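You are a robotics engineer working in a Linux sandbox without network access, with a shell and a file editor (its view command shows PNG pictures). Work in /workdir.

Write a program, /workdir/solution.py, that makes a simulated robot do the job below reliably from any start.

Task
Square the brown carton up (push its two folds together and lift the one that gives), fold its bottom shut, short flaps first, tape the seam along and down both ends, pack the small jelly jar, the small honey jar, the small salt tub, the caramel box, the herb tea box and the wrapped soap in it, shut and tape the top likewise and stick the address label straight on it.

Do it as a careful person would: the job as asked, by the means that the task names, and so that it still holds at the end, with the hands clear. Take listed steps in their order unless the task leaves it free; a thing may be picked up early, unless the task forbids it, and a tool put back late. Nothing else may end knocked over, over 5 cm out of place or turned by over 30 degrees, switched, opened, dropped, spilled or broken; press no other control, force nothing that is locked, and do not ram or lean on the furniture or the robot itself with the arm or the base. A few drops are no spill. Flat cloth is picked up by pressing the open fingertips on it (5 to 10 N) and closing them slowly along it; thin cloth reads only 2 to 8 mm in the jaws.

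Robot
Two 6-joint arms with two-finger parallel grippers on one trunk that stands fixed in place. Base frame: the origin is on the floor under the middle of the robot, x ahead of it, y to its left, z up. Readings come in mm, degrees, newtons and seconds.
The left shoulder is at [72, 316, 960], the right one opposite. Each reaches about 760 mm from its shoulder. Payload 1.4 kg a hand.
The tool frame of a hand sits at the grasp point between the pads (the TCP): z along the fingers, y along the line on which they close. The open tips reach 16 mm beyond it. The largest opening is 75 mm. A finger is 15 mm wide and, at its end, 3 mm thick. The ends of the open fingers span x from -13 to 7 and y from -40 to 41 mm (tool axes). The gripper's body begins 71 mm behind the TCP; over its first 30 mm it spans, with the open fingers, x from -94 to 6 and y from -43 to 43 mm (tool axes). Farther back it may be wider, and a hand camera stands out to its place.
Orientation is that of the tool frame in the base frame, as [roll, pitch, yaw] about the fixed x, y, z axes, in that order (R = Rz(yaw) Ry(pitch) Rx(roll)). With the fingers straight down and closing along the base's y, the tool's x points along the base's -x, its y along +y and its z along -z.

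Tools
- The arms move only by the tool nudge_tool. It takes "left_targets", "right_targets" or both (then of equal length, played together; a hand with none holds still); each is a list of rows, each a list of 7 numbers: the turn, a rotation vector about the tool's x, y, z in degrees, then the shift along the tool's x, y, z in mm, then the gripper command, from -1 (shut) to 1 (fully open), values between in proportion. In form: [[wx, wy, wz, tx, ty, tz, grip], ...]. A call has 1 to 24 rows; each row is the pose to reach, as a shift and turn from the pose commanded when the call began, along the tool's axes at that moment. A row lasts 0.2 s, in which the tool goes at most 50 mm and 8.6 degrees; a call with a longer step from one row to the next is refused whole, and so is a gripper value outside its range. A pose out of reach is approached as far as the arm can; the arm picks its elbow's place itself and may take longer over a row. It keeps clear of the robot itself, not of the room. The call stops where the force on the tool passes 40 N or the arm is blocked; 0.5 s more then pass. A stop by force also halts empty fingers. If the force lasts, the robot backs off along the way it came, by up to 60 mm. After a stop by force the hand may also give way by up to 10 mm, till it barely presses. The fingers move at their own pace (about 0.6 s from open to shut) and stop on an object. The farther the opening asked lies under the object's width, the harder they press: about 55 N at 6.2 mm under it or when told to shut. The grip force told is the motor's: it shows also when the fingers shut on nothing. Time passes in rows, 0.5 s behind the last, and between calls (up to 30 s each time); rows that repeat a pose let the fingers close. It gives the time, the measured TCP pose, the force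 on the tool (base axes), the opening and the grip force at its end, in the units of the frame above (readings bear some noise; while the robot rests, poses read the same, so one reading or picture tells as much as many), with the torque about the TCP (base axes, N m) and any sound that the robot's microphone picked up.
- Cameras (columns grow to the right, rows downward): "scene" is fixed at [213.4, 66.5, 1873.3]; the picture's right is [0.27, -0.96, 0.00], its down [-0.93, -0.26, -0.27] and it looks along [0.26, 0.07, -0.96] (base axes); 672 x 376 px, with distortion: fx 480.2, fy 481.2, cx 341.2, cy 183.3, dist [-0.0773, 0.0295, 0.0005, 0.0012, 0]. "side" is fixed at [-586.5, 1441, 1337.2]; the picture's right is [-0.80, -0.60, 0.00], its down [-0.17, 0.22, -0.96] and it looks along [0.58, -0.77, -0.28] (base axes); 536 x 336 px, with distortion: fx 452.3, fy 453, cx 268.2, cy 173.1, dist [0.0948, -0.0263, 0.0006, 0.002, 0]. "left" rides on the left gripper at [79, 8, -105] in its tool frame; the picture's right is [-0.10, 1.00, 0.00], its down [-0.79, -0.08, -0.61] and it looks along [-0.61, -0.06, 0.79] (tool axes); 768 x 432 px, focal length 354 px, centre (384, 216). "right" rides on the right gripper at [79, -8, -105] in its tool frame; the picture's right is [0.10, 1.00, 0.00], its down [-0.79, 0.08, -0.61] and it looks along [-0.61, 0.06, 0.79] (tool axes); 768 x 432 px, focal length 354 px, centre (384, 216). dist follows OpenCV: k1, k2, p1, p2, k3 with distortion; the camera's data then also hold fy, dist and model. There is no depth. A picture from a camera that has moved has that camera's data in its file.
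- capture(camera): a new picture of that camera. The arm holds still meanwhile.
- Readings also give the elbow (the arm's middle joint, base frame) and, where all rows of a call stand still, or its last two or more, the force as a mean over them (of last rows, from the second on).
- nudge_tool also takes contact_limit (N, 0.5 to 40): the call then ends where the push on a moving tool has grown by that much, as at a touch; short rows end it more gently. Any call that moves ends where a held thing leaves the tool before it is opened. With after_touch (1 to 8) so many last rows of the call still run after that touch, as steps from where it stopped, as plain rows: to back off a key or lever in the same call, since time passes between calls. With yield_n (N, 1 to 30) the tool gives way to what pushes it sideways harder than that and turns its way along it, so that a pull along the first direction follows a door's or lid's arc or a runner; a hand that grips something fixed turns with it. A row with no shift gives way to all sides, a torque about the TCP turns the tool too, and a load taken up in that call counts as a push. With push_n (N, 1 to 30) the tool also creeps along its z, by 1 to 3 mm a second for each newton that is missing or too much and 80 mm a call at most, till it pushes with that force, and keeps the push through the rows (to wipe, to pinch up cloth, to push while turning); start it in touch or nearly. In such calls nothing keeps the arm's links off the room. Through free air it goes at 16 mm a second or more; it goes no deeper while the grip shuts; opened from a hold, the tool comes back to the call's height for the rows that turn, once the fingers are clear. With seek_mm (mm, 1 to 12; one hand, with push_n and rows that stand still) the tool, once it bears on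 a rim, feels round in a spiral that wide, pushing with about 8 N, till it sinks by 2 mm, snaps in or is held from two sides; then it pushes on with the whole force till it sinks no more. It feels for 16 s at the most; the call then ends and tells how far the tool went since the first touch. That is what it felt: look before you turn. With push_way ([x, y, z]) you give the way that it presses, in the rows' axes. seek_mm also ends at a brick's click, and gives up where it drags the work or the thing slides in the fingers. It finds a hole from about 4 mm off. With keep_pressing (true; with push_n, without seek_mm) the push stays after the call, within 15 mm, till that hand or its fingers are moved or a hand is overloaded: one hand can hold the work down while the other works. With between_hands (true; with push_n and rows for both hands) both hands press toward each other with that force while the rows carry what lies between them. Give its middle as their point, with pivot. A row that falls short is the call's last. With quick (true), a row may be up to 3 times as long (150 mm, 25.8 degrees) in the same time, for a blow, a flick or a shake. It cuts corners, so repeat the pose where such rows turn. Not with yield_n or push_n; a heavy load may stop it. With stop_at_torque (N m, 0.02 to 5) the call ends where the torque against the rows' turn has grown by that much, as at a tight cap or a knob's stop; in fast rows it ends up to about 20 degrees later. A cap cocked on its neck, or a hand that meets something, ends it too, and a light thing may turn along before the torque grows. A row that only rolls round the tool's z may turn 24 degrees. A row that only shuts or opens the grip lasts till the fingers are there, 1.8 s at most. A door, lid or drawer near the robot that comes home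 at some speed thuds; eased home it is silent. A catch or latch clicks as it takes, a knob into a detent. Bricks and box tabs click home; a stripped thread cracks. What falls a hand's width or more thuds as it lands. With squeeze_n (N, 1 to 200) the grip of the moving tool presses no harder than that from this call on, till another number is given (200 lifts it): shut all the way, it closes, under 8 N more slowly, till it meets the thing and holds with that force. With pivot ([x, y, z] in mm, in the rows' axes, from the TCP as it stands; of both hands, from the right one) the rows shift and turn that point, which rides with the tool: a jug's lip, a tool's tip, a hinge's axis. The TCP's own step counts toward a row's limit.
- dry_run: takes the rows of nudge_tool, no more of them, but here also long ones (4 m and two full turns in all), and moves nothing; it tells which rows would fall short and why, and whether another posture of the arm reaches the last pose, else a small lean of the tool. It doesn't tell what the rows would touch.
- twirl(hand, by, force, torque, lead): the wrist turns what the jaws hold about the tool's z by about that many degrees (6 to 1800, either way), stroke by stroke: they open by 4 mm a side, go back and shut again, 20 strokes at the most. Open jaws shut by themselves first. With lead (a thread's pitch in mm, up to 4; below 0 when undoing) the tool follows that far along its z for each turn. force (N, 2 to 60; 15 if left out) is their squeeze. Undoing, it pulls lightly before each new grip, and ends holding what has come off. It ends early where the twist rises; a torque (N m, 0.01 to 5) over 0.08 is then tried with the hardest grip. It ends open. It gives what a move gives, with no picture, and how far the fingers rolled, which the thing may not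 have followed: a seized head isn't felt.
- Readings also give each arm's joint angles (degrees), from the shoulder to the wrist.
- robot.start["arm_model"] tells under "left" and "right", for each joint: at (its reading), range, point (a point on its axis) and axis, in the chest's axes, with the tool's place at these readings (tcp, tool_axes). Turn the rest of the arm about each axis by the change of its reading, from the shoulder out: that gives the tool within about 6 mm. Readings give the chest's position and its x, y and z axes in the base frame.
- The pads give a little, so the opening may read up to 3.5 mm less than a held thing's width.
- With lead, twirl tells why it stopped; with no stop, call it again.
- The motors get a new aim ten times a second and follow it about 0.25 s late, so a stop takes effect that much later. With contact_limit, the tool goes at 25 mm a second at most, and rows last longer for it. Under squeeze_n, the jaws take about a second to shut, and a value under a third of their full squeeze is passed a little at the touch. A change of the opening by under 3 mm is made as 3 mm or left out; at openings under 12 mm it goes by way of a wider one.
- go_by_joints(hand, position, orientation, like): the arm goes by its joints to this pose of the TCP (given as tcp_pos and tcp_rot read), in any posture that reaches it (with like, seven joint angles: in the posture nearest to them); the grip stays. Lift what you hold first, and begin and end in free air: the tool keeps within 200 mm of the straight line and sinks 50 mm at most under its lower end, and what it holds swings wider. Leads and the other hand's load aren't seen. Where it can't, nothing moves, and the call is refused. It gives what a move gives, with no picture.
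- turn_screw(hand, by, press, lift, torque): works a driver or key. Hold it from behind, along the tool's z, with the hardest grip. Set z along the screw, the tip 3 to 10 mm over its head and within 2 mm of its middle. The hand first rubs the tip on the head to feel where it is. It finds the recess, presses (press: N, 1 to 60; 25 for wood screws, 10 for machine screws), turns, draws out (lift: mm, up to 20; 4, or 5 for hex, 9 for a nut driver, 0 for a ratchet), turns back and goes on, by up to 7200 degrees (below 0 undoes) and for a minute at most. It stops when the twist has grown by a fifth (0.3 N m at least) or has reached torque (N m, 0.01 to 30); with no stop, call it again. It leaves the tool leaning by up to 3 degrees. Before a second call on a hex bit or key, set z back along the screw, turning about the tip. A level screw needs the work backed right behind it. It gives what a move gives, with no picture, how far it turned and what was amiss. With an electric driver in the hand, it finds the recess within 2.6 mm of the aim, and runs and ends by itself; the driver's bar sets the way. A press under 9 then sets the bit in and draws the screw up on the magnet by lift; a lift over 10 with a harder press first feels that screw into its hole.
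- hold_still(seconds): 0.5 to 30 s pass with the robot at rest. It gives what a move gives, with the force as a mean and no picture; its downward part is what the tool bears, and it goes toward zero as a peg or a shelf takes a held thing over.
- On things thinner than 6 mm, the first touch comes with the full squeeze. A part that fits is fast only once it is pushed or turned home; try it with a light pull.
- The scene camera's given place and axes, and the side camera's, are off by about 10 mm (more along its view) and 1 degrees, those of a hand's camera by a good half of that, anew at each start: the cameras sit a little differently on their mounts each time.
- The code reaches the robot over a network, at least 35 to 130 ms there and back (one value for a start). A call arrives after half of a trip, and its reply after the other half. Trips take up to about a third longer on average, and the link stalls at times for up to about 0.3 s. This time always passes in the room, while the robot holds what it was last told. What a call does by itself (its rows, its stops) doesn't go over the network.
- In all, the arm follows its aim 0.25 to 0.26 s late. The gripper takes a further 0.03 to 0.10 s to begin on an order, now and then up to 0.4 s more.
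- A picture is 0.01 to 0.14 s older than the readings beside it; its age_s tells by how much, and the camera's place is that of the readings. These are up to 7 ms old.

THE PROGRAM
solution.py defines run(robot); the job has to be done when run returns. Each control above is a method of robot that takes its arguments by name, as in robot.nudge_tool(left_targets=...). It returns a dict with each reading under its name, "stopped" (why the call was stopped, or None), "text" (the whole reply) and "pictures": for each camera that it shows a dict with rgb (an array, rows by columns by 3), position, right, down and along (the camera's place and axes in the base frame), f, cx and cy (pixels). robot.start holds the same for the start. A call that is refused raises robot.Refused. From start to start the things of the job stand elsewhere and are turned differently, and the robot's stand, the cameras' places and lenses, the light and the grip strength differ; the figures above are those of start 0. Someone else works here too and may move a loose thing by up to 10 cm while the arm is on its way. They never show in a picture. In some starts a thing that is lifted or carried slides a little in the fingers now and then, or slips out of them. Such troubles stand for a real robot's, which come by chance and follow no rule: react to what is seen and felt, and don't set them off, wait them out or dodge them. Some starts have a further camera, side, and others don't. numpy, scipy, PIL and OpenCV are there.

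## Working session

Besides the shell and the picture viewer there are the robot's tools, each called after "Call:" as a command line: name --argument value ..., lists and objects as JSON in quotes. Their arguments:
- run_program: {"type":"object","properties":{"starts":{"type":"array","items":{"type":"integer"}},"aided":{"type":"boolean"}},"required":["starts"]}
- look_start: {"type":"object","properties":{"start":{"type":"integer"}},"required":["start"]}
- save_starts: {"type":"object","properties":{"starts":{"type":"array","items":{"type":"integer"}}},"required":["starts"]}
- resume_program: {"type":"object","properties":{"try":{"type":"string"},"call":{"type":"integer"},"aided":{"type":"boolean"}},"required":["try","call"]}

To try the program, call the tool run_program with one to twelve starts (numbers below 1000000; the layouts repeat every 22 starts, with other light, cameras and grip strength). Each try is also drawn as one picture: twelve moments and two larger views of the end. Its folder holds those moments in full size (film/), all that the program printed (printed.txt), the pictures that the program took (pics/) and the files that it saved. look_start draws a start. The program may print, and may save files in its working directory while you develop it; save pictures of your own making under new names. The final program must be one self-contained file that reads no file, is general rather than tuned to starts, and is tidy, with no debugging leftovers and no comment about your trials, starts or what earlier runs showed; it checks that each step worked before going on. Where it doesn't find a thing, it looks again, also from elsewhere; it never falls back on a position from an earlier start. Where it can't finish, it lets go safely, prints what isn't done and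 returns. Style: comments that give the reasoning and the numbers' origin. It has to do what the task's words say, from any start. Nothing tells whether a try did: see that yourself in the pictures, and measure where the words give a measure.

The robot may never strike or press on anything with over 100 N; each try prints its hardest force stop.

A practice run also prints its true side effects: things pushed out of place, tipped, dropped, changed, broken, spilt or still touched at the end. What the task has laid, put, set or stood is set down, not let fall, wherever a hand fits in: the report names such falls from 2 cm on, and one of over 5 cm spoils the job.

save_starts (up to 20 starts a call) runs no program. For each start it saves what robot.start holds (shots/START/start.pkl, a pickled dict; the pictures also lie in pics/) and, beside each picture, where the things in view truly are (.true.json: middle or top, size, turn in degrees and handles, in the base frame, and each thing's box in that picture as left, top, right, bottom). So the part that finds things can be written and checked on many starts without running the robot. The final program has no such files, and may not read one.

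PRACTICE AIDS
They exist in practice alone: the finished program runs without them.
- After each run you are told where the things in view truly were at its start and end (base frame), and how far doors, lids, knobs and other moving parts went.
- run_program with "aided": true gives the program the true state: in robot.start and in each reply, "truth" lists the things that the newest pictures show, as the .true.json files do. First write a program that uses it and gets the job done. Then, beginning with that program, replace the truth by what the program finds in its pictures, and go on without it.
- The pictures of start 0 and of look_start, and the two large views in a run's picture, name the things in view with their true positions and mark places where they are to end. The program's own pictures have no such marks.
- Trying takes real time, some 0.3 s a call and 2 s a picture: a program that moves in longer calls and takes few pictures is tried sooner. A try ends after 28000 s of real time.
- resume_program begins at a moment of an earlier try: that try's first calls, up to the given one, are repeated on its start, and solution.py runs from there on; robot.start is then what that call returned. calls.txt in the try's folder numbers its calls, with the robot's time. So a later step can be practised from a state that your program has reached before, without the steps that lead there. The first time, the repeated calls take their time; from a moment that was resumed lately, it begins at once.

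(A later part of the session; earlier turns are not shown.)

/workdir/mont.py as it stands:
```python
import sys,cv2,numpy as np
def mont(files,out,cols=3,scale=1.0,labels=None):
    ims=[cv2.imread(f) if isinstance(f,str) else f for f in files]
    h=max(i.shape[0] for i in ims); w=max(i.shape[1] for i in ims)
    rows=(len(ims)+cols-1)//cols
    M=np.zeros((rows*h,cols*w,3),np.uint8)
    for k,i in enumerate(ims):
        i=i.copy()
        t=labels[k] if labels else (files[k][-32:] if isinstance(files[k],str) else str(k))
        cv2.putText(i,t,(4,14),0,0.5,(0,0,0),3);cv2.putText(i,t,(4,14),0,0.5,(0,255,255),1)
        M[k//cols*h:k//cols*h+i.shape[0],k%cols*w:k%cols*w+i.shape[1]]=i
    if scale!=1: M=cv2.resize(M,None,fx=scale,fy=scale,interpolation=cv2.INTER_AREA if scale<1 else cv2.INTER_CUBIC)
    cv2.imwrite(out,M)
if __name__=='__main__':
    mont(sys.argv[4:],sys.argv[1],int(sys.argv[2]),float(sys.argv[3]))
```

View /workdir/v/a.png

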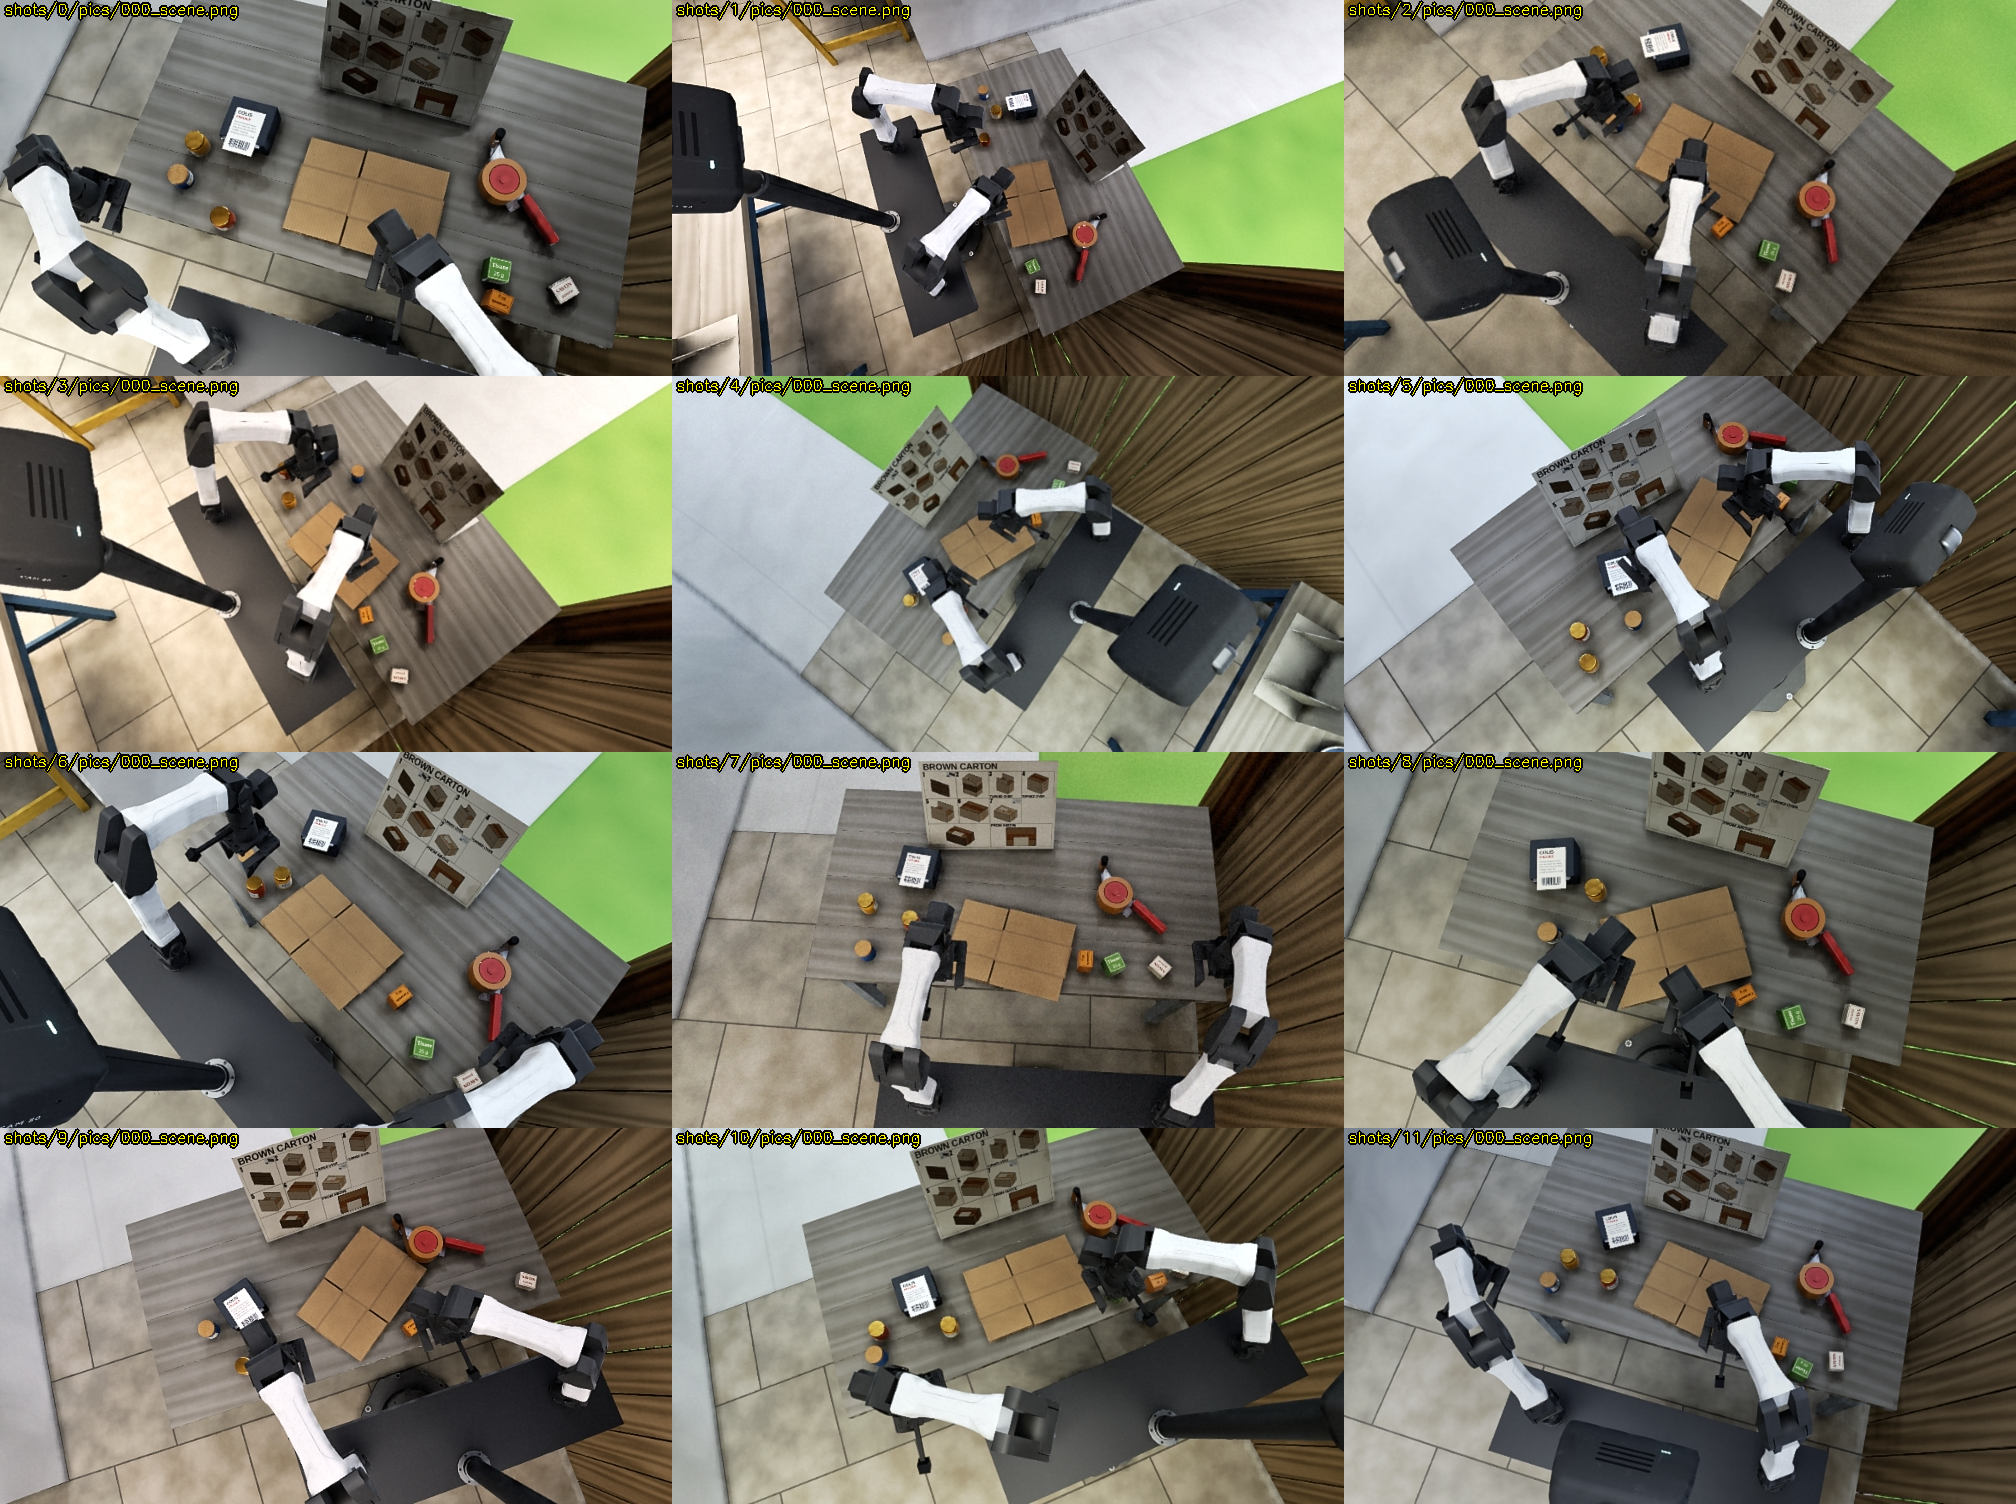

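View /workdir/v/b.png

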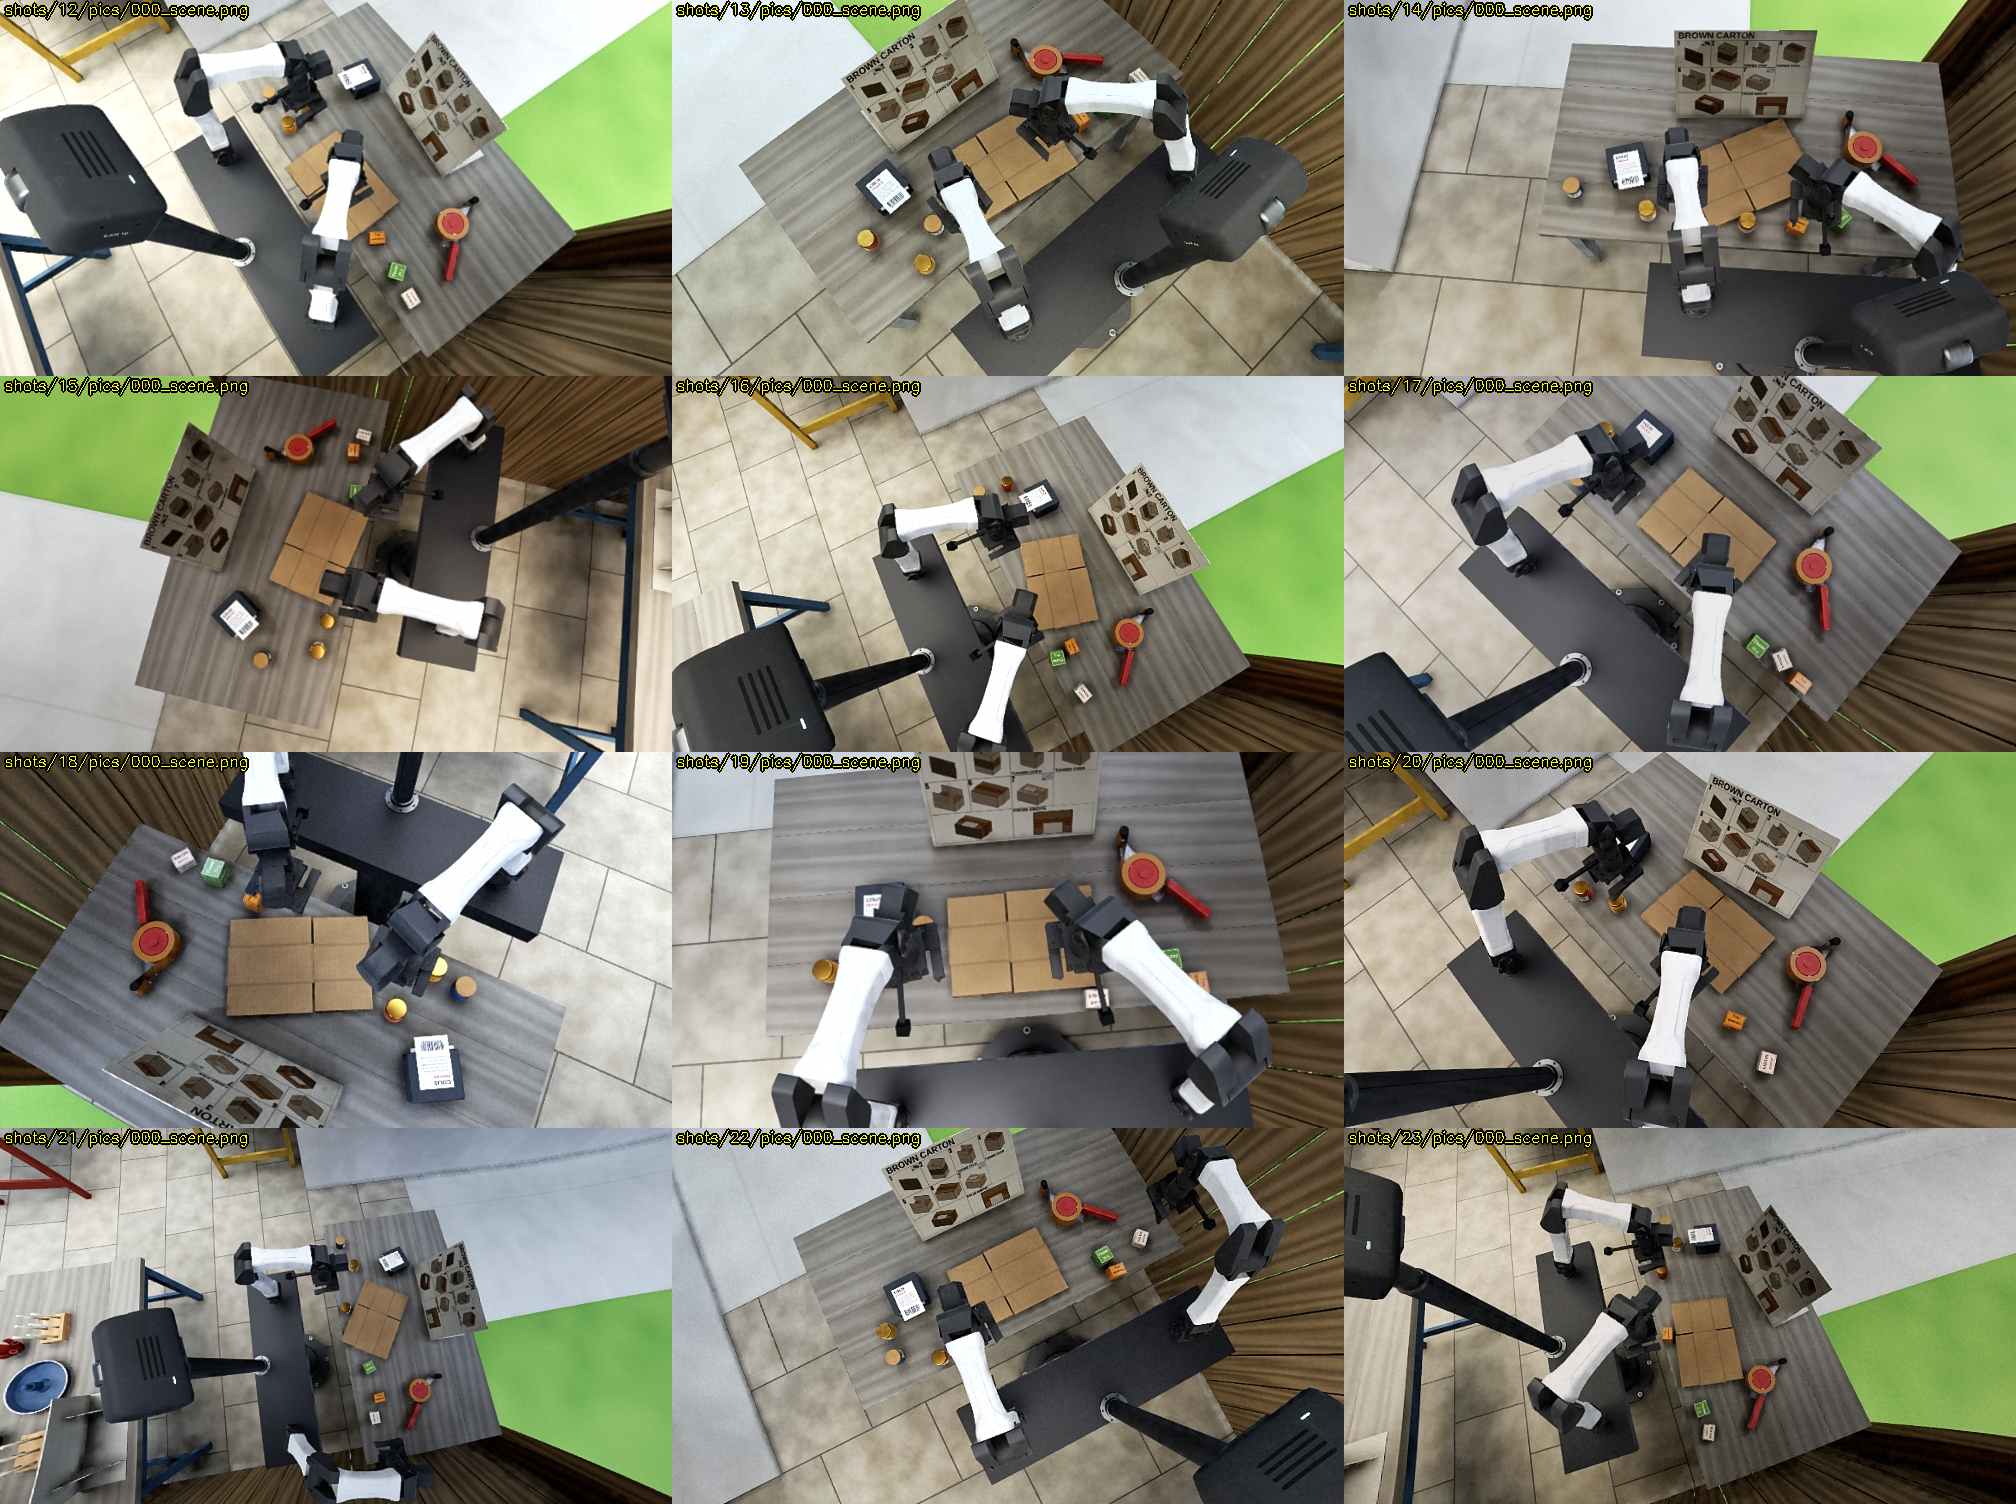

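```bash
cd /workdir; cat > solution.py <<'E'
import os, sys, numpy as np, time
from scipy.spatial.transform import Rotation as Rot
def pose(r,h):
    return np.array(r[h+'_tcp_pos'],float), Rot.from_euler('xyz',r[h+'_tcp_rot'],degrees=True).as_matrix()
def run(robot):
    print(os.getcwd(), os.listdir('.'), os.path.exists('/workdir/mont.py'), __file__)
    print([a for a in dir(robot) if not a.startswith('_')])
    print([t['name'] for t in robot.start['truth']] if 'truth' in robot.start else None)
    r=robot.nudge_tool(right_targets=[[0,0,0,0,0,-40,1]],left_targets=[[0,0,0,0,0,-40,1]])
    print(r['text']); print(r.keys(), r['pictures'].keys())
    # look at the board
    r=robot.go_by_joints(hand='right',position=[480,-50,1000],orientation=[180,-40,-180+10])
    print(r['text'])
    r=robot.capture(camera='right'); print(r['text'])
    r=robot.go_by_joints(hand='right',position=[560,20,900],orientation=[180,-40,-180+10])
    print(r['text'])
    r=robot.capture(camera='right'); print(r['text'])
    r=robot.dry_run(right_targets=[[0,0,0,0,0,400,1]]); print(r['text'])
E
```

```text
(no output)
```

Call:
run_program --starts '[0]' --aided true

```text
start 0: the program crashed; ended at 1 s after 2 calls; force stops 0; side effects: none; picture: runs/003_start0/film.png
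truly, at the start (base frame, mm): brown carton middle [485.0, 175.0, 722.0], turned -90.0 degrees; small jelly jar middle [340.0, 425.0, 751.0], turned -107.0 degrees; brown carton inside top [440.0, 175.0, 798.0], turned -90.0 degrees; small honey jar middle [504.0, 555.0, 751.0], turned -140.0 degrees; small salt tub middle [410.0, 564.0, 750.0], turned 30.0 degrees; caramel box middle [331.0, -255.0, 750.0], turned 83.0 degrees; herb tea box middle [400.0, -237.0, 752.0], turned -87.0 degrees; wrapped soap middle [400.0, -404.0, 737.0], turned -46.0 degrees; address label middle [555.0, 435.0, 795.0], turned -90.0 degrees; brown carton back bottom flap middle [396.0, 25.0, 731.0], turned to 0.0 degrees (shut 90.0, open 0.0); brown carton back wall middle [485.0, 25.0, 731.0], turned to 178.0 degrees (shut 90.0, open 0.0); brown carton front bottom flap middle [396.0, 175.0, 722.0], turned to 0.0 degrees (shut 90.0, open 0.0); brown carton left bottom flap middle [400.0, 210.0, 728.0], turned to 0.0 degrees (shut 90.0, open 0.0); brown carton back top flap middle [574.0, 25.0, 731.0], turned to 0.0 degrees (shut 90.0, open 0.0); brown carton left wall middle [485.0, 210.0, 728.0], turned to 2.0 degrees (shut 90.0, open 0.0); brown carton front top flap middle [574.0, 175.0, 722.0], turned to 0.0 degrees (shut 90.0, open 0.0)
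truly, at the end (base frame, mm): brown carton middle [485.0, 175.0, 722.0], turned -90.0 degrees; small jelly jar middle [340.0, 425.0, 751.0], turned -107.0 degrees; brown carton inside top [440.0, 175.0, 798.0], turned -90.0 degrees; small honey jar middle [504.0, 555.0, 751.0], turned -140.0 degrees; small salt tub middle [410.0, 564.0, 750.0], turned 30.0 degrees; caramel box middle [331.0, -255.0, 750.0], turned 83.0 degrees; herb tea box middle [400.0, -237.0, 752.0], turned -87.0 degrees; wrapped soap middle [400.0, -404.0, 737.0], turned -46.0 degrees; address label middle [555.0, 435.0, 795.0], turned -90.0 degrees; brown carton back bottom flap middle [396.0, 25.0, 731.0], turned to 0.0 degrees (shut 90.0, open 0.0); brown carton back wall middle [485.0, 25.0, 731.0], turned to 178.0 degrees (shut 90.0, open 0.0); brown carton front bottom flap middle [396.0, 175.0, 722.0], turned to 0.0 degrees (shut 90.0, open 0.0); brown carton left bottom flap middle [400.0, 210.0, 728.0], turned to 0.0 degrees (shut 90.0, open 0.0); brown carton back top flap middle [574.0, 25.0, 731.0], turned to 0.0 degrees (shut 90.0, open 0.0); brown carton left wall middle [485.0, 210.0, 728.0], turned to 2.0 degrees (shut 90.0, open 0.0); brown carton front top flap middle [574.0, 175.0, 722.0], turned to 0.0 degrees (shut 90.0, open 0.0)
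truly, parts that move: brown carton back bottom flap turns from 90 (shut) to 0 (open) degrees: 0 at the start, 0 to 0 on the way, 0 at the end; brown carton back wall turns from 90 (shut) to 0 (open) degrees: 178 at the start, 178 to 178 on the way, 178 at the end; brown carton front bottom flap turns from 90 (shut) to 0 (open) degrees: 0 at the start, 0 to 0 on the way, 0 at the end; brown carton left bottom flap turns from 90 (shut) to 0 (open) degrees: 0 at the start, 0 to 0 on the way, 0 at the end; brown carton back top flap turns from 90 (shut) to 0 (open) degrees: 0 at the start, 0 to 0 on the way, 0 at the end; brown carton left wall turns from 90 (shut) to 0 (open) degrees: 2 at the start, 2 to 2 on the way, 2 at the end; brown carton front top flap turns from 90 (shut) to 0 (open) degrees: 0 at the start, 0 to 0 on the way, 0 at the end
/workdir/runs/003_start0 ['.link', 'solution.py', 'printed.txt', 'pics'] True solution.py
['Refused', 'start']
['brown carton', 'small jelly jar', 'brown carton inside', 'small honey jar', 'small salt tub', 'caramel box', 'herb tea box', 'wrapped soap', 'address label', 'brown carton back bottom flap', 'brown carton back wall', 'brown carton front bottom flap', 'brown carton left bottom flap', 'brown carton back top flap', 'brown carton left wall', 'brown carton front top flap']
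clock: 0.8
left_tcp_pos: [231.6, 607.0, 986.2]
left_tcp_rot: [179.3, -0.4, -180.0]
left_wrist_force: [-3.8, -6.1, -2.6]
left_torque: [0.07, -0.02, -0.02]
left_finger_gap: 75.0
left_gripper_force: 0.1
left_joint angles: [-54.6, 22.8, 0.0, 75.8, 81.0, 90.7, -54.6]
left_elbow: [131.1, 400.0, 1203.2]
right_tcp_pos: [269.8, -15.1, 985.2]
right_tcp_rot: [179.7, -0.5, -179.7]
right_wrist_force: [-2.6, -2.4, -2.6]
right_torque: [0.06, -0.03, 0.06]
right_finger_gap: 75.0
right_gripper_force: 0.0
right_joint angles: [48.1, 25.0, 0.0, 72.9, 82.2, 89.4, 47.8]
right_elbow: [148.0, -202.0, 1199.0]
left joints allow a turn about the tool's z of: [60.0, -180.0]
right joints allow a turn about the tool's z of: [70.0, -170.0]
chest position: [0.1, -0.0, 959.9]
chest axes: [[1.0, 0.0, 0.0], [0.0, 1.0, 0.0], [0.0, 0.0, 1.0]]
dict_keys(['stopped', 'text', 'clock', 'left_tcp_pos', 'left_tcp_rot', 'left_wrist_force', 'left_torque', 'left_finger_gap', 'left_gripper_force', 'left_joint angles', 'left_elbow', 'right_tcp_pos', 'right_tcp_rot', 'right_wrist_force', 'right_torque', 'right_finger_gap', 'right_gripper_force', 'right_joint angles', 'right_elbow', "left joints allow a turn about the tool's z of", "right joints allow a turn about the tool's z of", 'chest position', 'chest axes', 'truth', 'pictures']) dict_keys([])
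Traceback (most recent call last):
  File "solution.py", line 12, in run
    r=robot.go_by_joints(hand='right',position=[480,-50,1000],orientation=[180,-40,-180+10])
Refused: it found no way there; nothing moved
```

```bash
cd /workdir; cat > chk.py <<'E'
import pickle,numpy as np
from scipy.spatial.transform import Rotation as Rot
np.set_printoptions(precision=2,suppress=True)
for i in [0,1,5,6,7,21]:
  s=pickle.load(open(f'shots/{i}/start.pkl','rb'))
  for h in ['left','right']:
    m=s['arm_model'][h]; P=np.array(m['point']); A=np.array(m['axis']); q=m['at']; tcp=np.array(m['tcp']); R=np.array(m['tool_axes'])
    # wrist centre
    a,b=A[5],A[6]
    t=np.linalg.lstsq(np.c_[a,-b],P[6]-P[5],rcond=None)[0]; W=P[5]+t[0]*a
    u=P[1]-P[0]; u[2]=0; r=np.linalg.norm(u); u/=r
    ang=lambda v: np.degrees(np.arctan2(v[2],v@u))
    print(i,h,'az %.2f'%np.degrees(np.arctan2(u[1],u[0])),'q',np.array(q),'r %.1f L1 %.1f L2 %.1f L3 %.1f'%(r,np.linalg.norm(P[3]-P[1]),np.linalg.norm(P[4]-P[3]),np.linalg.norm(W-P[4])),'ang %.2f %.2f %.2f'%(ang(P[3]-P[1]),ang(P[4]-P[3]),ang(W-P[4])),'tcp',R@(tcp-W),R.T@(tcp-W))
E
python3 chk.py; cat runs/003_start0/calls.txt; ls runs/003_start0 runs/003_start0/*/
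```

```text
0 left az 54.80 q [-54.87  22.78   0.    84.36  72.24  90.69 -54.7 ] r 19.9 L1 264.0 L2 252.3 L3 73.9 ang 67.21 -3.39 -89.40 tcp [ 43.96  -0.08 166.36] [ 45.15  -0.08 166.03]
0 right az 48.25 q [48.12 24.91  0.   81.38 73.47 89.46 47.84] r 20.0 L1 264.0 L2 252.2 L3 74.0 ang 65.08 -2.52 -89.72 tcp [ 44.09  -0.   166.31] [ 45.47  -0.   165.94]
1 left az -28.36 q [28.22 11.26  0.   85.09 83.45 89.5  28.05] r 20.0 L1 264.0 L2 252.2 L3 73.9 ang 78.74 7.40 -89.77 tcp [ 43.99  -0.05 166.33] [ 44.37  -0.05 166.23]
1 right az 31.94 q [31.79 17.07  0.   92.23 70.47 89.48 31.64] r 20.0 L1 264.0 L2 252.3 L3 74.0 ang 72.93 -5.55 -89.81 tcp [ 43.99  -0.01 166.32] [ 44.45  -0.01 166.19]
5 left az -11.81 q [11.63  7.6   0.   87.81 84.42 89.51 11.51] r 20.0 L1 264.0 L2 252.2 L3 74.0 ang 82.40 8.34 -89.81 tcp [ 43.95   0.04 166.24] [ 43.52   0.04 166.35]
5 right az 42.97 q [42.84 14.11  0.   90.09 75.24 89.45 42.61] r 20.0 L1 264.0 L2 252.3 L3 74.0 ang 75.88 -0.43 -89.45 tcp [ 43.95   0.05 166.3 ] [ 43.74   0.05 166.36]
6 left az 5.74 q [-5.93  9.09  0.   97.09 73.54 90.48 -6.56] r 20.0 L1 264.0 L2 252.2 L3 74.0 ang 80.91 -2.41 -89.72 tcp [ 43.93   0.01 166.35] [ 42.62   0.02 166.69]
6 right az -19.25 q [-19.48  26.76   0.    79.37  73.19  90.69 -19.21] r 20.0 L1 264.0 L2 252.2 L3 74.0 ang 63.25 -2.36 -89.29 tcp [ 44.03  -0.03 166.35] [ 41.67  -0.03 166.96]
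7 left az -5.17 q [ 5.04  9.45  0.   82.73 87.58 90.51  4.93] r 20.0 L1 264.0 L2 252.3 L3 74.0 ang 80.54 11.57 -89.82 tcp [ 43.93   0.03 166.35] [ 42.33   0.02 166.76]
7 right az -17.44 q [-17.46  27.53   0.    79.1   73.6   90.33 -17.27] r 20.0 L1 264.0 L2 252.2 L3 74.0 ang 62.47 -2.86 -90.23 tcp [ 43.97   0.01 166.32] [ 45.83  -0.01 165.81]
21 left az -1.72 q [  1.51  -5.36   0.   110.41  74.76  89.52   1.31] r 20.0 L1 264.0 L2 252.2 L3 74.0 ang 95.37 -1.27 -89.77 tcp [ 44.02   0.01 166.35] [ 42.97   0.03 166.62]
21 right az -18.07 q [-18.02  25.98   0.    79.74  73.37  90.59 -17.88] r 20.0 L1 264.0 L2 252.2 L3 74.0 ang 64.02 -1.95 -89.04 tcp [ 44.05  -0.06 166.28] [ 40.08  -0.04 167.28]
1 0.8 s nudge_tool
runs/003_start0:
calls.txt
film
film.png
pics
printed.txt
solution.py

runs/003_start0/film/:
00_0s.png
01_0s.png
02_0s.png
03_0s.png
04_0s.png
05_0s.png
06_1s.png
07_1s.png
08_1s.png
09_1s.png
10_1s.png
11_1s.png

runs/003_start0/pics/:
000_left.json
000_left.png
000_right.json
000_right.png
000_scene.json
000_scene.png
000_side.json
000_side.png
```

```bash
cd /workdir; mkdir -p dev; cat > dev/kin.py <<'E'
import numpy as np
from scipy.spatial.transform import Rotation as Rot
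np.set_printoptions(precision=1,suppress=True,linewidth=160)
SIDE={'left':-1.0,'right':1.0}
BASE={'left':np.array([60.,300.,960.]),'right':np.array([60.,-300.,960.])}
L0,L1,L2,L3,BEND=20.0,264.0,252.2,74.0,13.77
TOOL=np.array([44.0,0,166.3])
QLO=np.array([-148,-88,2,-88,2,-118.]); QHI=np.array([173,118,175,88,178,118.])
X,Y,Z=np.eye(3)
def V(*a): return np.array(a,float)
def unit(v):
    v=np.asarray(v,float); return v/np.linalg.norm(v)
def rot(axis,deg): return Rot.from_rotvec(unit(axis)*np.radians(deg)).as_matrix()
def cosd(a): return np.cos(np.radians(a))
def sind(a): return np.sin(np.radians(a))
def wrap(a): return (a+180)%360-180
def fk(h,q,links=False):
    s=SIDE[h]; az=s*q[0]
    u=V(cosd(az),sind(az),0); n=V(-sind(az),cosd(az),0)
    d=lambda e: cosd(e)*u+sind(e)*Z
    S=BASE[h]+L0*u; E=S+L1*d(90-q[1]); P=E+L2*d(90-q[1]-q[2]+BEND)
    dd=d(90-q[1]-q[2]-q[3]); W=P+L3*dd
    R=np.c_[np.cross(n,dd),n,dd]@rot(X,s*(q[4]-90))@rot(Z,s*q[5])
    if links: return S,E,P,W,W+R@TOOL,R
    return W+R@TOOL,R
def ik(h,p,R):
    """returns q, margin (deg; <0 infeasible)"""
    s=SIDE[h]; W=p-R@TOOL; w=W-BASE[h]
    az=np.degrees(np.arctan2(w[1],w[0]))
    u=V(cosd(az),sind(az),0); n=V(-sind(az),cosd(az),0)
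    z=R[:,2]; e=np.degrees(np.arctan2(z[2],z@u))
    if e>90: e-=360
    dd=cosd(e)*u+sind(e)*Z
    M=np.c_[np.cross(n,dd),n,dd].T@R
    a5=np.degrees(np.arctan2(-M[1,2],M[2,2])); a6=np.degrees(np.arctan2(-M[0,1],M[0,0]))
    r=w@u-L0-L3*cosd(e); hh=w[2]-L3*sind(e); D=np.hypot(r,hh)
    c=(D*D-L1*L1-L2*L2)/(2*L1*L2)
    over=max(0,D-L1-L2)
    b=np.degrees(np.arccos(np.clip(c,-1,1)))
    e1=np.degrees(np.arctan2(hh,r)+np.arctan2(L2*sind(b),L1+L2*cosd(b)))
    q2=90-e1; q3=b+BEND; q4=wrap(90-q2-q3-e)
    q=V(s*az,q2,q3,q4,90+s*a5,s*a6)
    m=min((q-QLO).min(),(QHI-q).min(),b-12-over)
    return q,m
def frame(z,x=None,y=None):
    z=unit(z)
    if x is not None:
        x=np.asarray(x,float); x=unit(x-z*(x@z)); return np.c_[x,np.cross(z,x),z]
    y=np.asarray(y,float); y=unit(y-z*(y@z)); return np.c_[np.cross(y,z),y,z]
E
cat > dev/lib.py <<'E'
import numpy as np, time
from kin import *
class Bot:
    def __init__(s,robot):
        s.robot=robot; s.r=robot.start; s.verbose=True
        s.grip={h:(1.0 if s.r[h+'_finger_gap']>70 else (-1.0 if s.r[h+'_gripper_force']>5 else s.r[h+'_finger_gap']/37.5-1)) for h in SIDE}
        s.n=0
    def pose(s,h): return np.array(s.r[h+'_tcp_pos'],float),Rot.from_euler('xyz',s.r[h+'_tcp_rot'],degrees=True).as_matrix()
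    def q(s,h): return np.delete(np.array(s.r[h+'_joint angles'],float),2)
    def force(s,h): return np.array(s.r[h+'_wrist_force'])
    def gap(s,h): return s.r[h+'_finger_gap']
    def show(s,tag,hs=SIDE):
        for h in hs:
            print(f"#{s.n} {tag} t={s.r['clock']:.0f} {h[0]} p{s.pose(h)[0]} r{np.array(s.r[h+'_tcp_rot'])} F{s.force(h)} gap {s.gap(h)} gf {s.r[h+'_gripper_force']}",s.r['stopped'] or '',s.r.get('sound',''))
    def call(s,name,**kw):
        r=getattr(s.robot,name)(**kw); s.n+=1
        if 'left_tcp_pos' in r: s.r=r
        return r
    def snap(s,c):
        r=s.call('capture',camera=c); return r['pictures'][c]
    def play(s,paths,**kw):
        """paths: {hand:[(p,R,grip),...]} equal length; relative to the measured pose at the start"""
        n=len(next(iter(paths.values()))); ref={h:s.pose(h) for h in paths}
        for i in range(0,n,24):
            a={}
            for h,P in paths.items():
                p0,R0=ref[h]
                a[h+'_targets']=[[*map(float,np.degrees(Rot.from_matrix(R0.T@R).as_rotvec())),*map(float,R0.T@(p-p0)),float(g)] for p,R,g in P[i:i+24]]
                ref[h]=P[i:i+24][-1][:2]; s.grip[h]=P[i:i+24][-1][2]
            r=s.call('nudge_tool',**a,**kw)
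            if r['stopped']: break
        return r
    def line(s,h,way,step=40,turn=7.5,n=None):
        p0,R0=s.pose(h); g0=s.grip[h]; out=[]
        for w in way:
            p=p0 if w[0] is None else np.asarray(w[0],float); R=R0 if len(w)<2 or w[1] is None else w[1]; g=g0 if len(w)<3 else w[2]
            rv=Rot.from_matrix(R0.T@R).as_rotvec()
            k=n or max(1,int(np.ceil(max(np.linalg.norm(p-p0)/step,np.degrees(np.linalg.norm(rv))/turn))))
            out+=[(p0+(p-p0)*i/k,R0@Rot.from_rotvec(rv*i/k).as_matrix(),g) for i in range(1,k+1)]
            p0,R0,g0=p,R,g
        return out
    def jpath(s,h,p,R,g=None):
        q0=ik(h,*s.pose(h))[0]; q1,m=ik(h,np.asarray(p,float),R)
        if m<0: print('UNREACH',h,p,q1,m)
        g=s.grip[h] if g is None else g
        for k in range(1,80):
            P=[fk(h,q0+(q1-q0)*i/k) for i in range(k+1)]
            if all(np.linalg.norm(a[0]-b[0])<45 and np.degrees(Rot.from_matrix(a[1].T@b[1]).magnitude())<8 for a,b in zip(P,P[1:])): break
        return [(a,b,g) for a,b in P[1:]]
    def both(s,paths,**kw):
        n=max(map(len,paths.values()))
        return s.play({h:P+[P[-1]]*(n-len(P)) for h,P in paths.items()},**kw)
    def move(s,h,p=None,R=None,g=None,step=40,turn=7.5,tag='move',**kw):
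        P=s.line(h,[(p,R,s.grip[h] if g is None else g)],step,turn)
        m=min(ik(h,a,b)[1] for a,b,_ in P)
        if m<0: print('LIMIT',h,m,ik(h,*P[-1][:2])[0])
        r=s.play({h:P},**kw)
        if s.verbose: s.show(tag,[h])
        return r
    def jmove(s,h,p,R,g=None,tag='jmove'):
        r=s.play({h:s.jpath(h,p,R,g)})
        if s.verbose: s.show(tag,[h])
        return r
    def move2(s,L,Rr,step=40,turn=7.5,tag='move2',**kw):
        n=max(len(s.line('left',[L],step,turn)),len(s.line('right',[Rr],step,turn)))
        r=s.play({'left':s.line('left',[L],n=n),'right':s.line('right',[Rr],n=n)},**kw)
        if s.verbose: s.show(tag)
        return r
CAM={'left':(V(79,8,-105),unit([-0.61,-0.06,0.79])),'right':(V(79,-8,-105),unit([-0.61,0.06,0.79]))}
def look_pose(h,eye,at,lift=10):
    """camera at eye sees `at` (lift deg above picture centre, away from fingers)"""
    eye=np.asarray(eye,float); d=unit(np.asarray(at,float)-eye)
    hor=d*V(1,1,0)
    if np.linalg.norm(hor)<0.2: hor=(eye-BASE[h])*V(1,1,0)
    y=unit(np.cross(Z,hor))
    z=rot(y,37.6-lift)@d
    R=frame(z,y=y)
    return eye-R@CAM[h][0],R
E
cat > solution.py <<'E'
import sys; sys.path.insert(0,'/workdir/dev')
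from lib import *
def run(robot):
    b=Bot(robot)
    for h,eye,at in [('right',[480,20,1020],[800,70,900]),('right',[570,70,930],[800,90,870]),('right',[400,-230,980],[560,-250,740]),('right',[440,-100,900],[600,-230,740]),
      ('right',[560,-380,900],[620,-200,740]),('right',[560,-200,900],[640,-170,740]),('left',[380,430,960],[520,435,780]),('left',[380,570,880],[520,435,780]),('left',[280,200,900],[450,150,720])]:
        p,R=look_pose(h,eye,at); print(p,ik(h,p,R))
        if ik(h,p,R)[1]<0: continue
        b.jmove(h,p,R); print(b.q(h)); b.snap(h)
E
```

```text
(no output)
```

Call:
run_program --starts '[0]'

```text
start 0: the program ran to its end; ended at 15 s after 12 calls; force stops 0; side effects: none; picture: runs/004_start0/film.png
truly, at the start (base frame, mm): brown carton middle [485.0, 175.0, 722.0], turned -90.0 degrees; small jelly jar middle [340.0, 425.0, 751.0], turned -107.0 degrees; brown carton inside top [440.0, 175.0, 798.0], turned -90.0 degrees; small honey jar middle [504.0, 555.0, 751.0], turned -140.0 degrees; small salt tub middle [410.0, 564.0, 750.0], turned 30.0 degrees; caramel box middle [331.0, -255.0, 750.0], turned 83.0 degrees; herb tea box middle [400.0, -237.0, 752.0], turned -87.0 degrees; wrapped soap middle [400.0, -404.0, 737.0], turned -46.0 degrees; address label middle [555.0, 435.0, 795.0], turned -90.0 degrees; brown carton back bottom flap middle [396.0, 25.0, 731.0], turned to 0.0 degrees (shut 90.0, open 0.0); brown carton back wall middle [485.0, 25.0, 731.0], turned to 178.0 degrees (shut 90.0, open 0.0); brown carton front bottom flap middle [396.0, 175.0, 722.0], turned to 0.0 degrees (shut 90.0, open 0.0); brown carton left bottom flap middle [400.0, 210.0, 728.0], turned to 0.0 degrees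 (shut 90.0, open 0.0); brown carton back top flap middle [574.0, 25.0, 731.0], turned to 0.0 degrees (shut 90.0, open 0.0); brown carton left wall middle [485.0, 210.0, 728.0], turned to 2.0 degrees (shut 90.0, open 0.0); brown carton front top flap middle [574.0, 175.0, 722.0], turned to 0.0 degrees (shut 90.0, open 0.0)
truly, at the end (base frame, mm): brown carton middle [485.0, 175.0, 722.0], turned -90.0 degrees; small jelly jar middle [340.0, 425.0, 751.0], turned -107.0 degrees; brown carton inside top [440.0, 175.0, 798.0], turned -90.0 degrees; small honey jar middle [504.0, 555.0, 751.0], turned -140.0 degrees; small salt tub middle [410.0, 564.0, 750.0], turned 30.0 degrees; caramel box middle [331.0, -255.0, 750.0], turned 83.0 degrees; herb tea box middle [400.0, -237.0, 752.0], turned -87.0 degrees; wrapped soap middle [400.0, -404.0, 737.0], turned -46.0 degrees; address label middle [555.0, 435.0, 795.0], turned -90.0 degrees; red tape gun middle [599.0, -241.0, 749.0], turned 45.0 degrees; brown carton front bottom flap middle [396.0, 175.0, 722.0], turned to 0.0 degrees (shut 90.0, open 0.0); brown carton left bottom flap middle [400.0, 210.0, 728.0], turned to 0.0 degrees (shut 90.0, open 0.0); brown carton left wall middle [485.0, 210.0, 728.0], turned to 2.0 degrees (shut 90.0, open 0.0); brown carton back bottom flap middle [396.0, 25.0, 731.0], turned to 0.0 degrees (shut 90.0, open 0.0); brown carton back wall middle [485.0, 25.0, 731.0], turned to 178.0 degrees (shut 90.0, open 0.0); brown carton right bottom flap middle [400.0, -10.0, 724.0], turned to -0.0 degrees (shut 90.0, open 0.0)
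truly, parts that move: brown carton back bottom flap turns from 90 (shut) to 0 (open) degrees: 0 at the start, 0 to 0 on the way, 0 at the end; brown carton back wall turns from 90 (shut) to 0 (open) degrees: 178 at the start, 178 to 178 on the way, 178 at the end; brown carton front bottom flap turns from 90 (shut) to 0 (open) degrees: 0 at the start, 0 to 0 on the way, 0 at the end; brown carton left bottom flap turns from 90 (shut) to 0 (open) degrees: 0 at the start, 0 to 0 on the way, 0 at the end; brown carton back top flap turns from 90 (shut) to 0 (open) degrees: 0 at the start, 0 to 0 on the way, 0 at the end; brown carton left wall turns from 90 (shut) to 0 (open) degrees: 2 at the start, 2 to 2 on the way, 2 at the end; brown carton front top flap turns from 90 (shut) to 0 (open) degrees: 0 at the start, 0 to 0 on the way, 0 at the end; brown carton right wall turns from 90 (shut) to 0 (open) degrees: 2 at the start, 2 to 2 on the way, 2 at the end
[606.2  47.8 995. ] (array([ 35.6,  64.3,  13.8,  63.1, 107.5,  20.5]), np.float64(-61.653591220160195))
[699.7  89.3 918.1] (array([ 34.9,  75.3,  13.8,  47.2, 111.7,  21.1]), np.float64(-110.8459851017297))
[ 490.3 -233.2  884.3] (array([ 7.9, 43.3, 65.9, 64.7, 91.6, 15. ]), np.float64(23.31770773541365))
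#1 jmove t=2 r p[ 488.8 -231.   889.2] r[179.5   6.  172.6] F[1.3 0.6 1.1] gap 75.0 gf 0.0  
[ 8.  43.1 65.2 65.8 91.1 15.4]
[ 534.7 -166.6  837.4] (array([ 18.6,  47.4,  70.1,  48.7, 110.6,  55.1]), np.float64(39.27671100721801))
#3 jmove t=4 r p[ 538.8 -170.   841.1] r[179.5  25.1 141.3] F[3.3 1.2 0.9] gap 75.0 gf 0.1  
[ 18.1  47.   70.2  48.  110.5  53.9]
[ 588.1 -270.4  832.8] (array([  0.9,  64.9,  37.9,  69.5,  69.1, -69.2]), np.float64(12.089203432495111))
#5 jmove t=8 r p[ 586.  -268.3  830.2] r[-179.3   21.3 -108.8] F[3.4 0.7 1.4] gap 75.0 gf 0.1  
[  1.5  62.9  42.2  66.5  70.3 -68.1]
[ 632.  -164.4  795.7] (array([13.8, 82.9, 13.8, 82.9, 89.9, -6.7]), np.float64(-110.00957218322691))
[476.7 425.4 870.8] (array([-16.3,  39.5,  75.3,  55.2,  87.5, -14. ]), np.float64(32.832058906957855))
#7 jmove t=10 l p[474.5 425.8 874. ] r[ 179.6    9.9 -178. ] F[-0.4  0.7 -0.9] gap 75.0 gf 0.1  
[-16.3  39.3  75.1  56.   88.  -14.1]
[464.5 477.4 839.7] (array([-31.2,  36.5,  90.2,  43.1,  56.1, -72.1]), np.float64(44.943195067436704))
#9 jmove t=12 l p[465.  476.3 830.2] r[-179.1   35.   136.9] F[ 7.5  3.9 -0.4] gap 75.0 gf 0.1  
[-31.   37.8  90.2  42.1  56.2 -71.4]
[379.6 162.4 822.6] (array([ 23.4,  20.4, 117.7,  25.1,  92. ,   6.7]), np.float64(57.289175790188494))
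#11 jmove t=15 l p[379.  166.5 823.7] r[179.9  16.9 163. ] F[ 3.9 -1.6 -0.6] gap 75.0 gf 0.1  
[ 22.9  19.9 118.1  25.3  91.8   5.6]
```

```bash
cd /workdir; ls runs/004_start0/pics/*.png; cat > dev/vw.py <<'E'
import sys,glob,os,cv2
sys.path.insert(0,'/workdir')
from mont import mont
# usage: vw.py cols scale [run|-] patterns...   hand pictures are turned upright
cols=int(sys.argv[1]); sc=float(sys.argv[2]); run=sys.argv[3]
run=sorted(glob.glob('/workdir/runs/*'),key=lambda f:int(os.path.basename(f).split('_')[0]))[-1] if run=='-' else glob.glob('/workdir/runs/%03d_*'%int(run))[0]
fs=[]
for p in sys.argv[4:] or ['pics/*']:
    fs+=[f for f in sorted(glob.glob(run+'/'+p)) if f.endswith(('png','jpg'))]
if not sys.argv[4:]: fs=[f for f in fs if '/000_' not in f]
ims=[]
for f in fs:
    i=cv2.imread(f)
    if f.endswith(('left.png','right.png')): i=i[::-1,::-1].copy()
    ims.append(i)
mont(ims,'/workdir/v/a.png',cols,sc,[os.path.basename(f)[:-4] for f in fs]); print(run,len(fs))
E
python3 dev/vw.py 2 1.25 -
```

```text
runs/004_start0/pics/000_left.png
runs/004_start0/pics/000_right.png
runs/004_start0/pics/000_scene.png
runs/004_start0/pics/000_side.png
runs/004_start0/pics/002_right.png
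runs/004_start0/pics/004_right.png
runs/004_start0/pics/007_right.png
runs/004_start0/pics/009_left.png
runs/004_start0/pics/011_left.png
runs/004_start0/pics/014_left.png
/workdir/runs/004_start0 6
```

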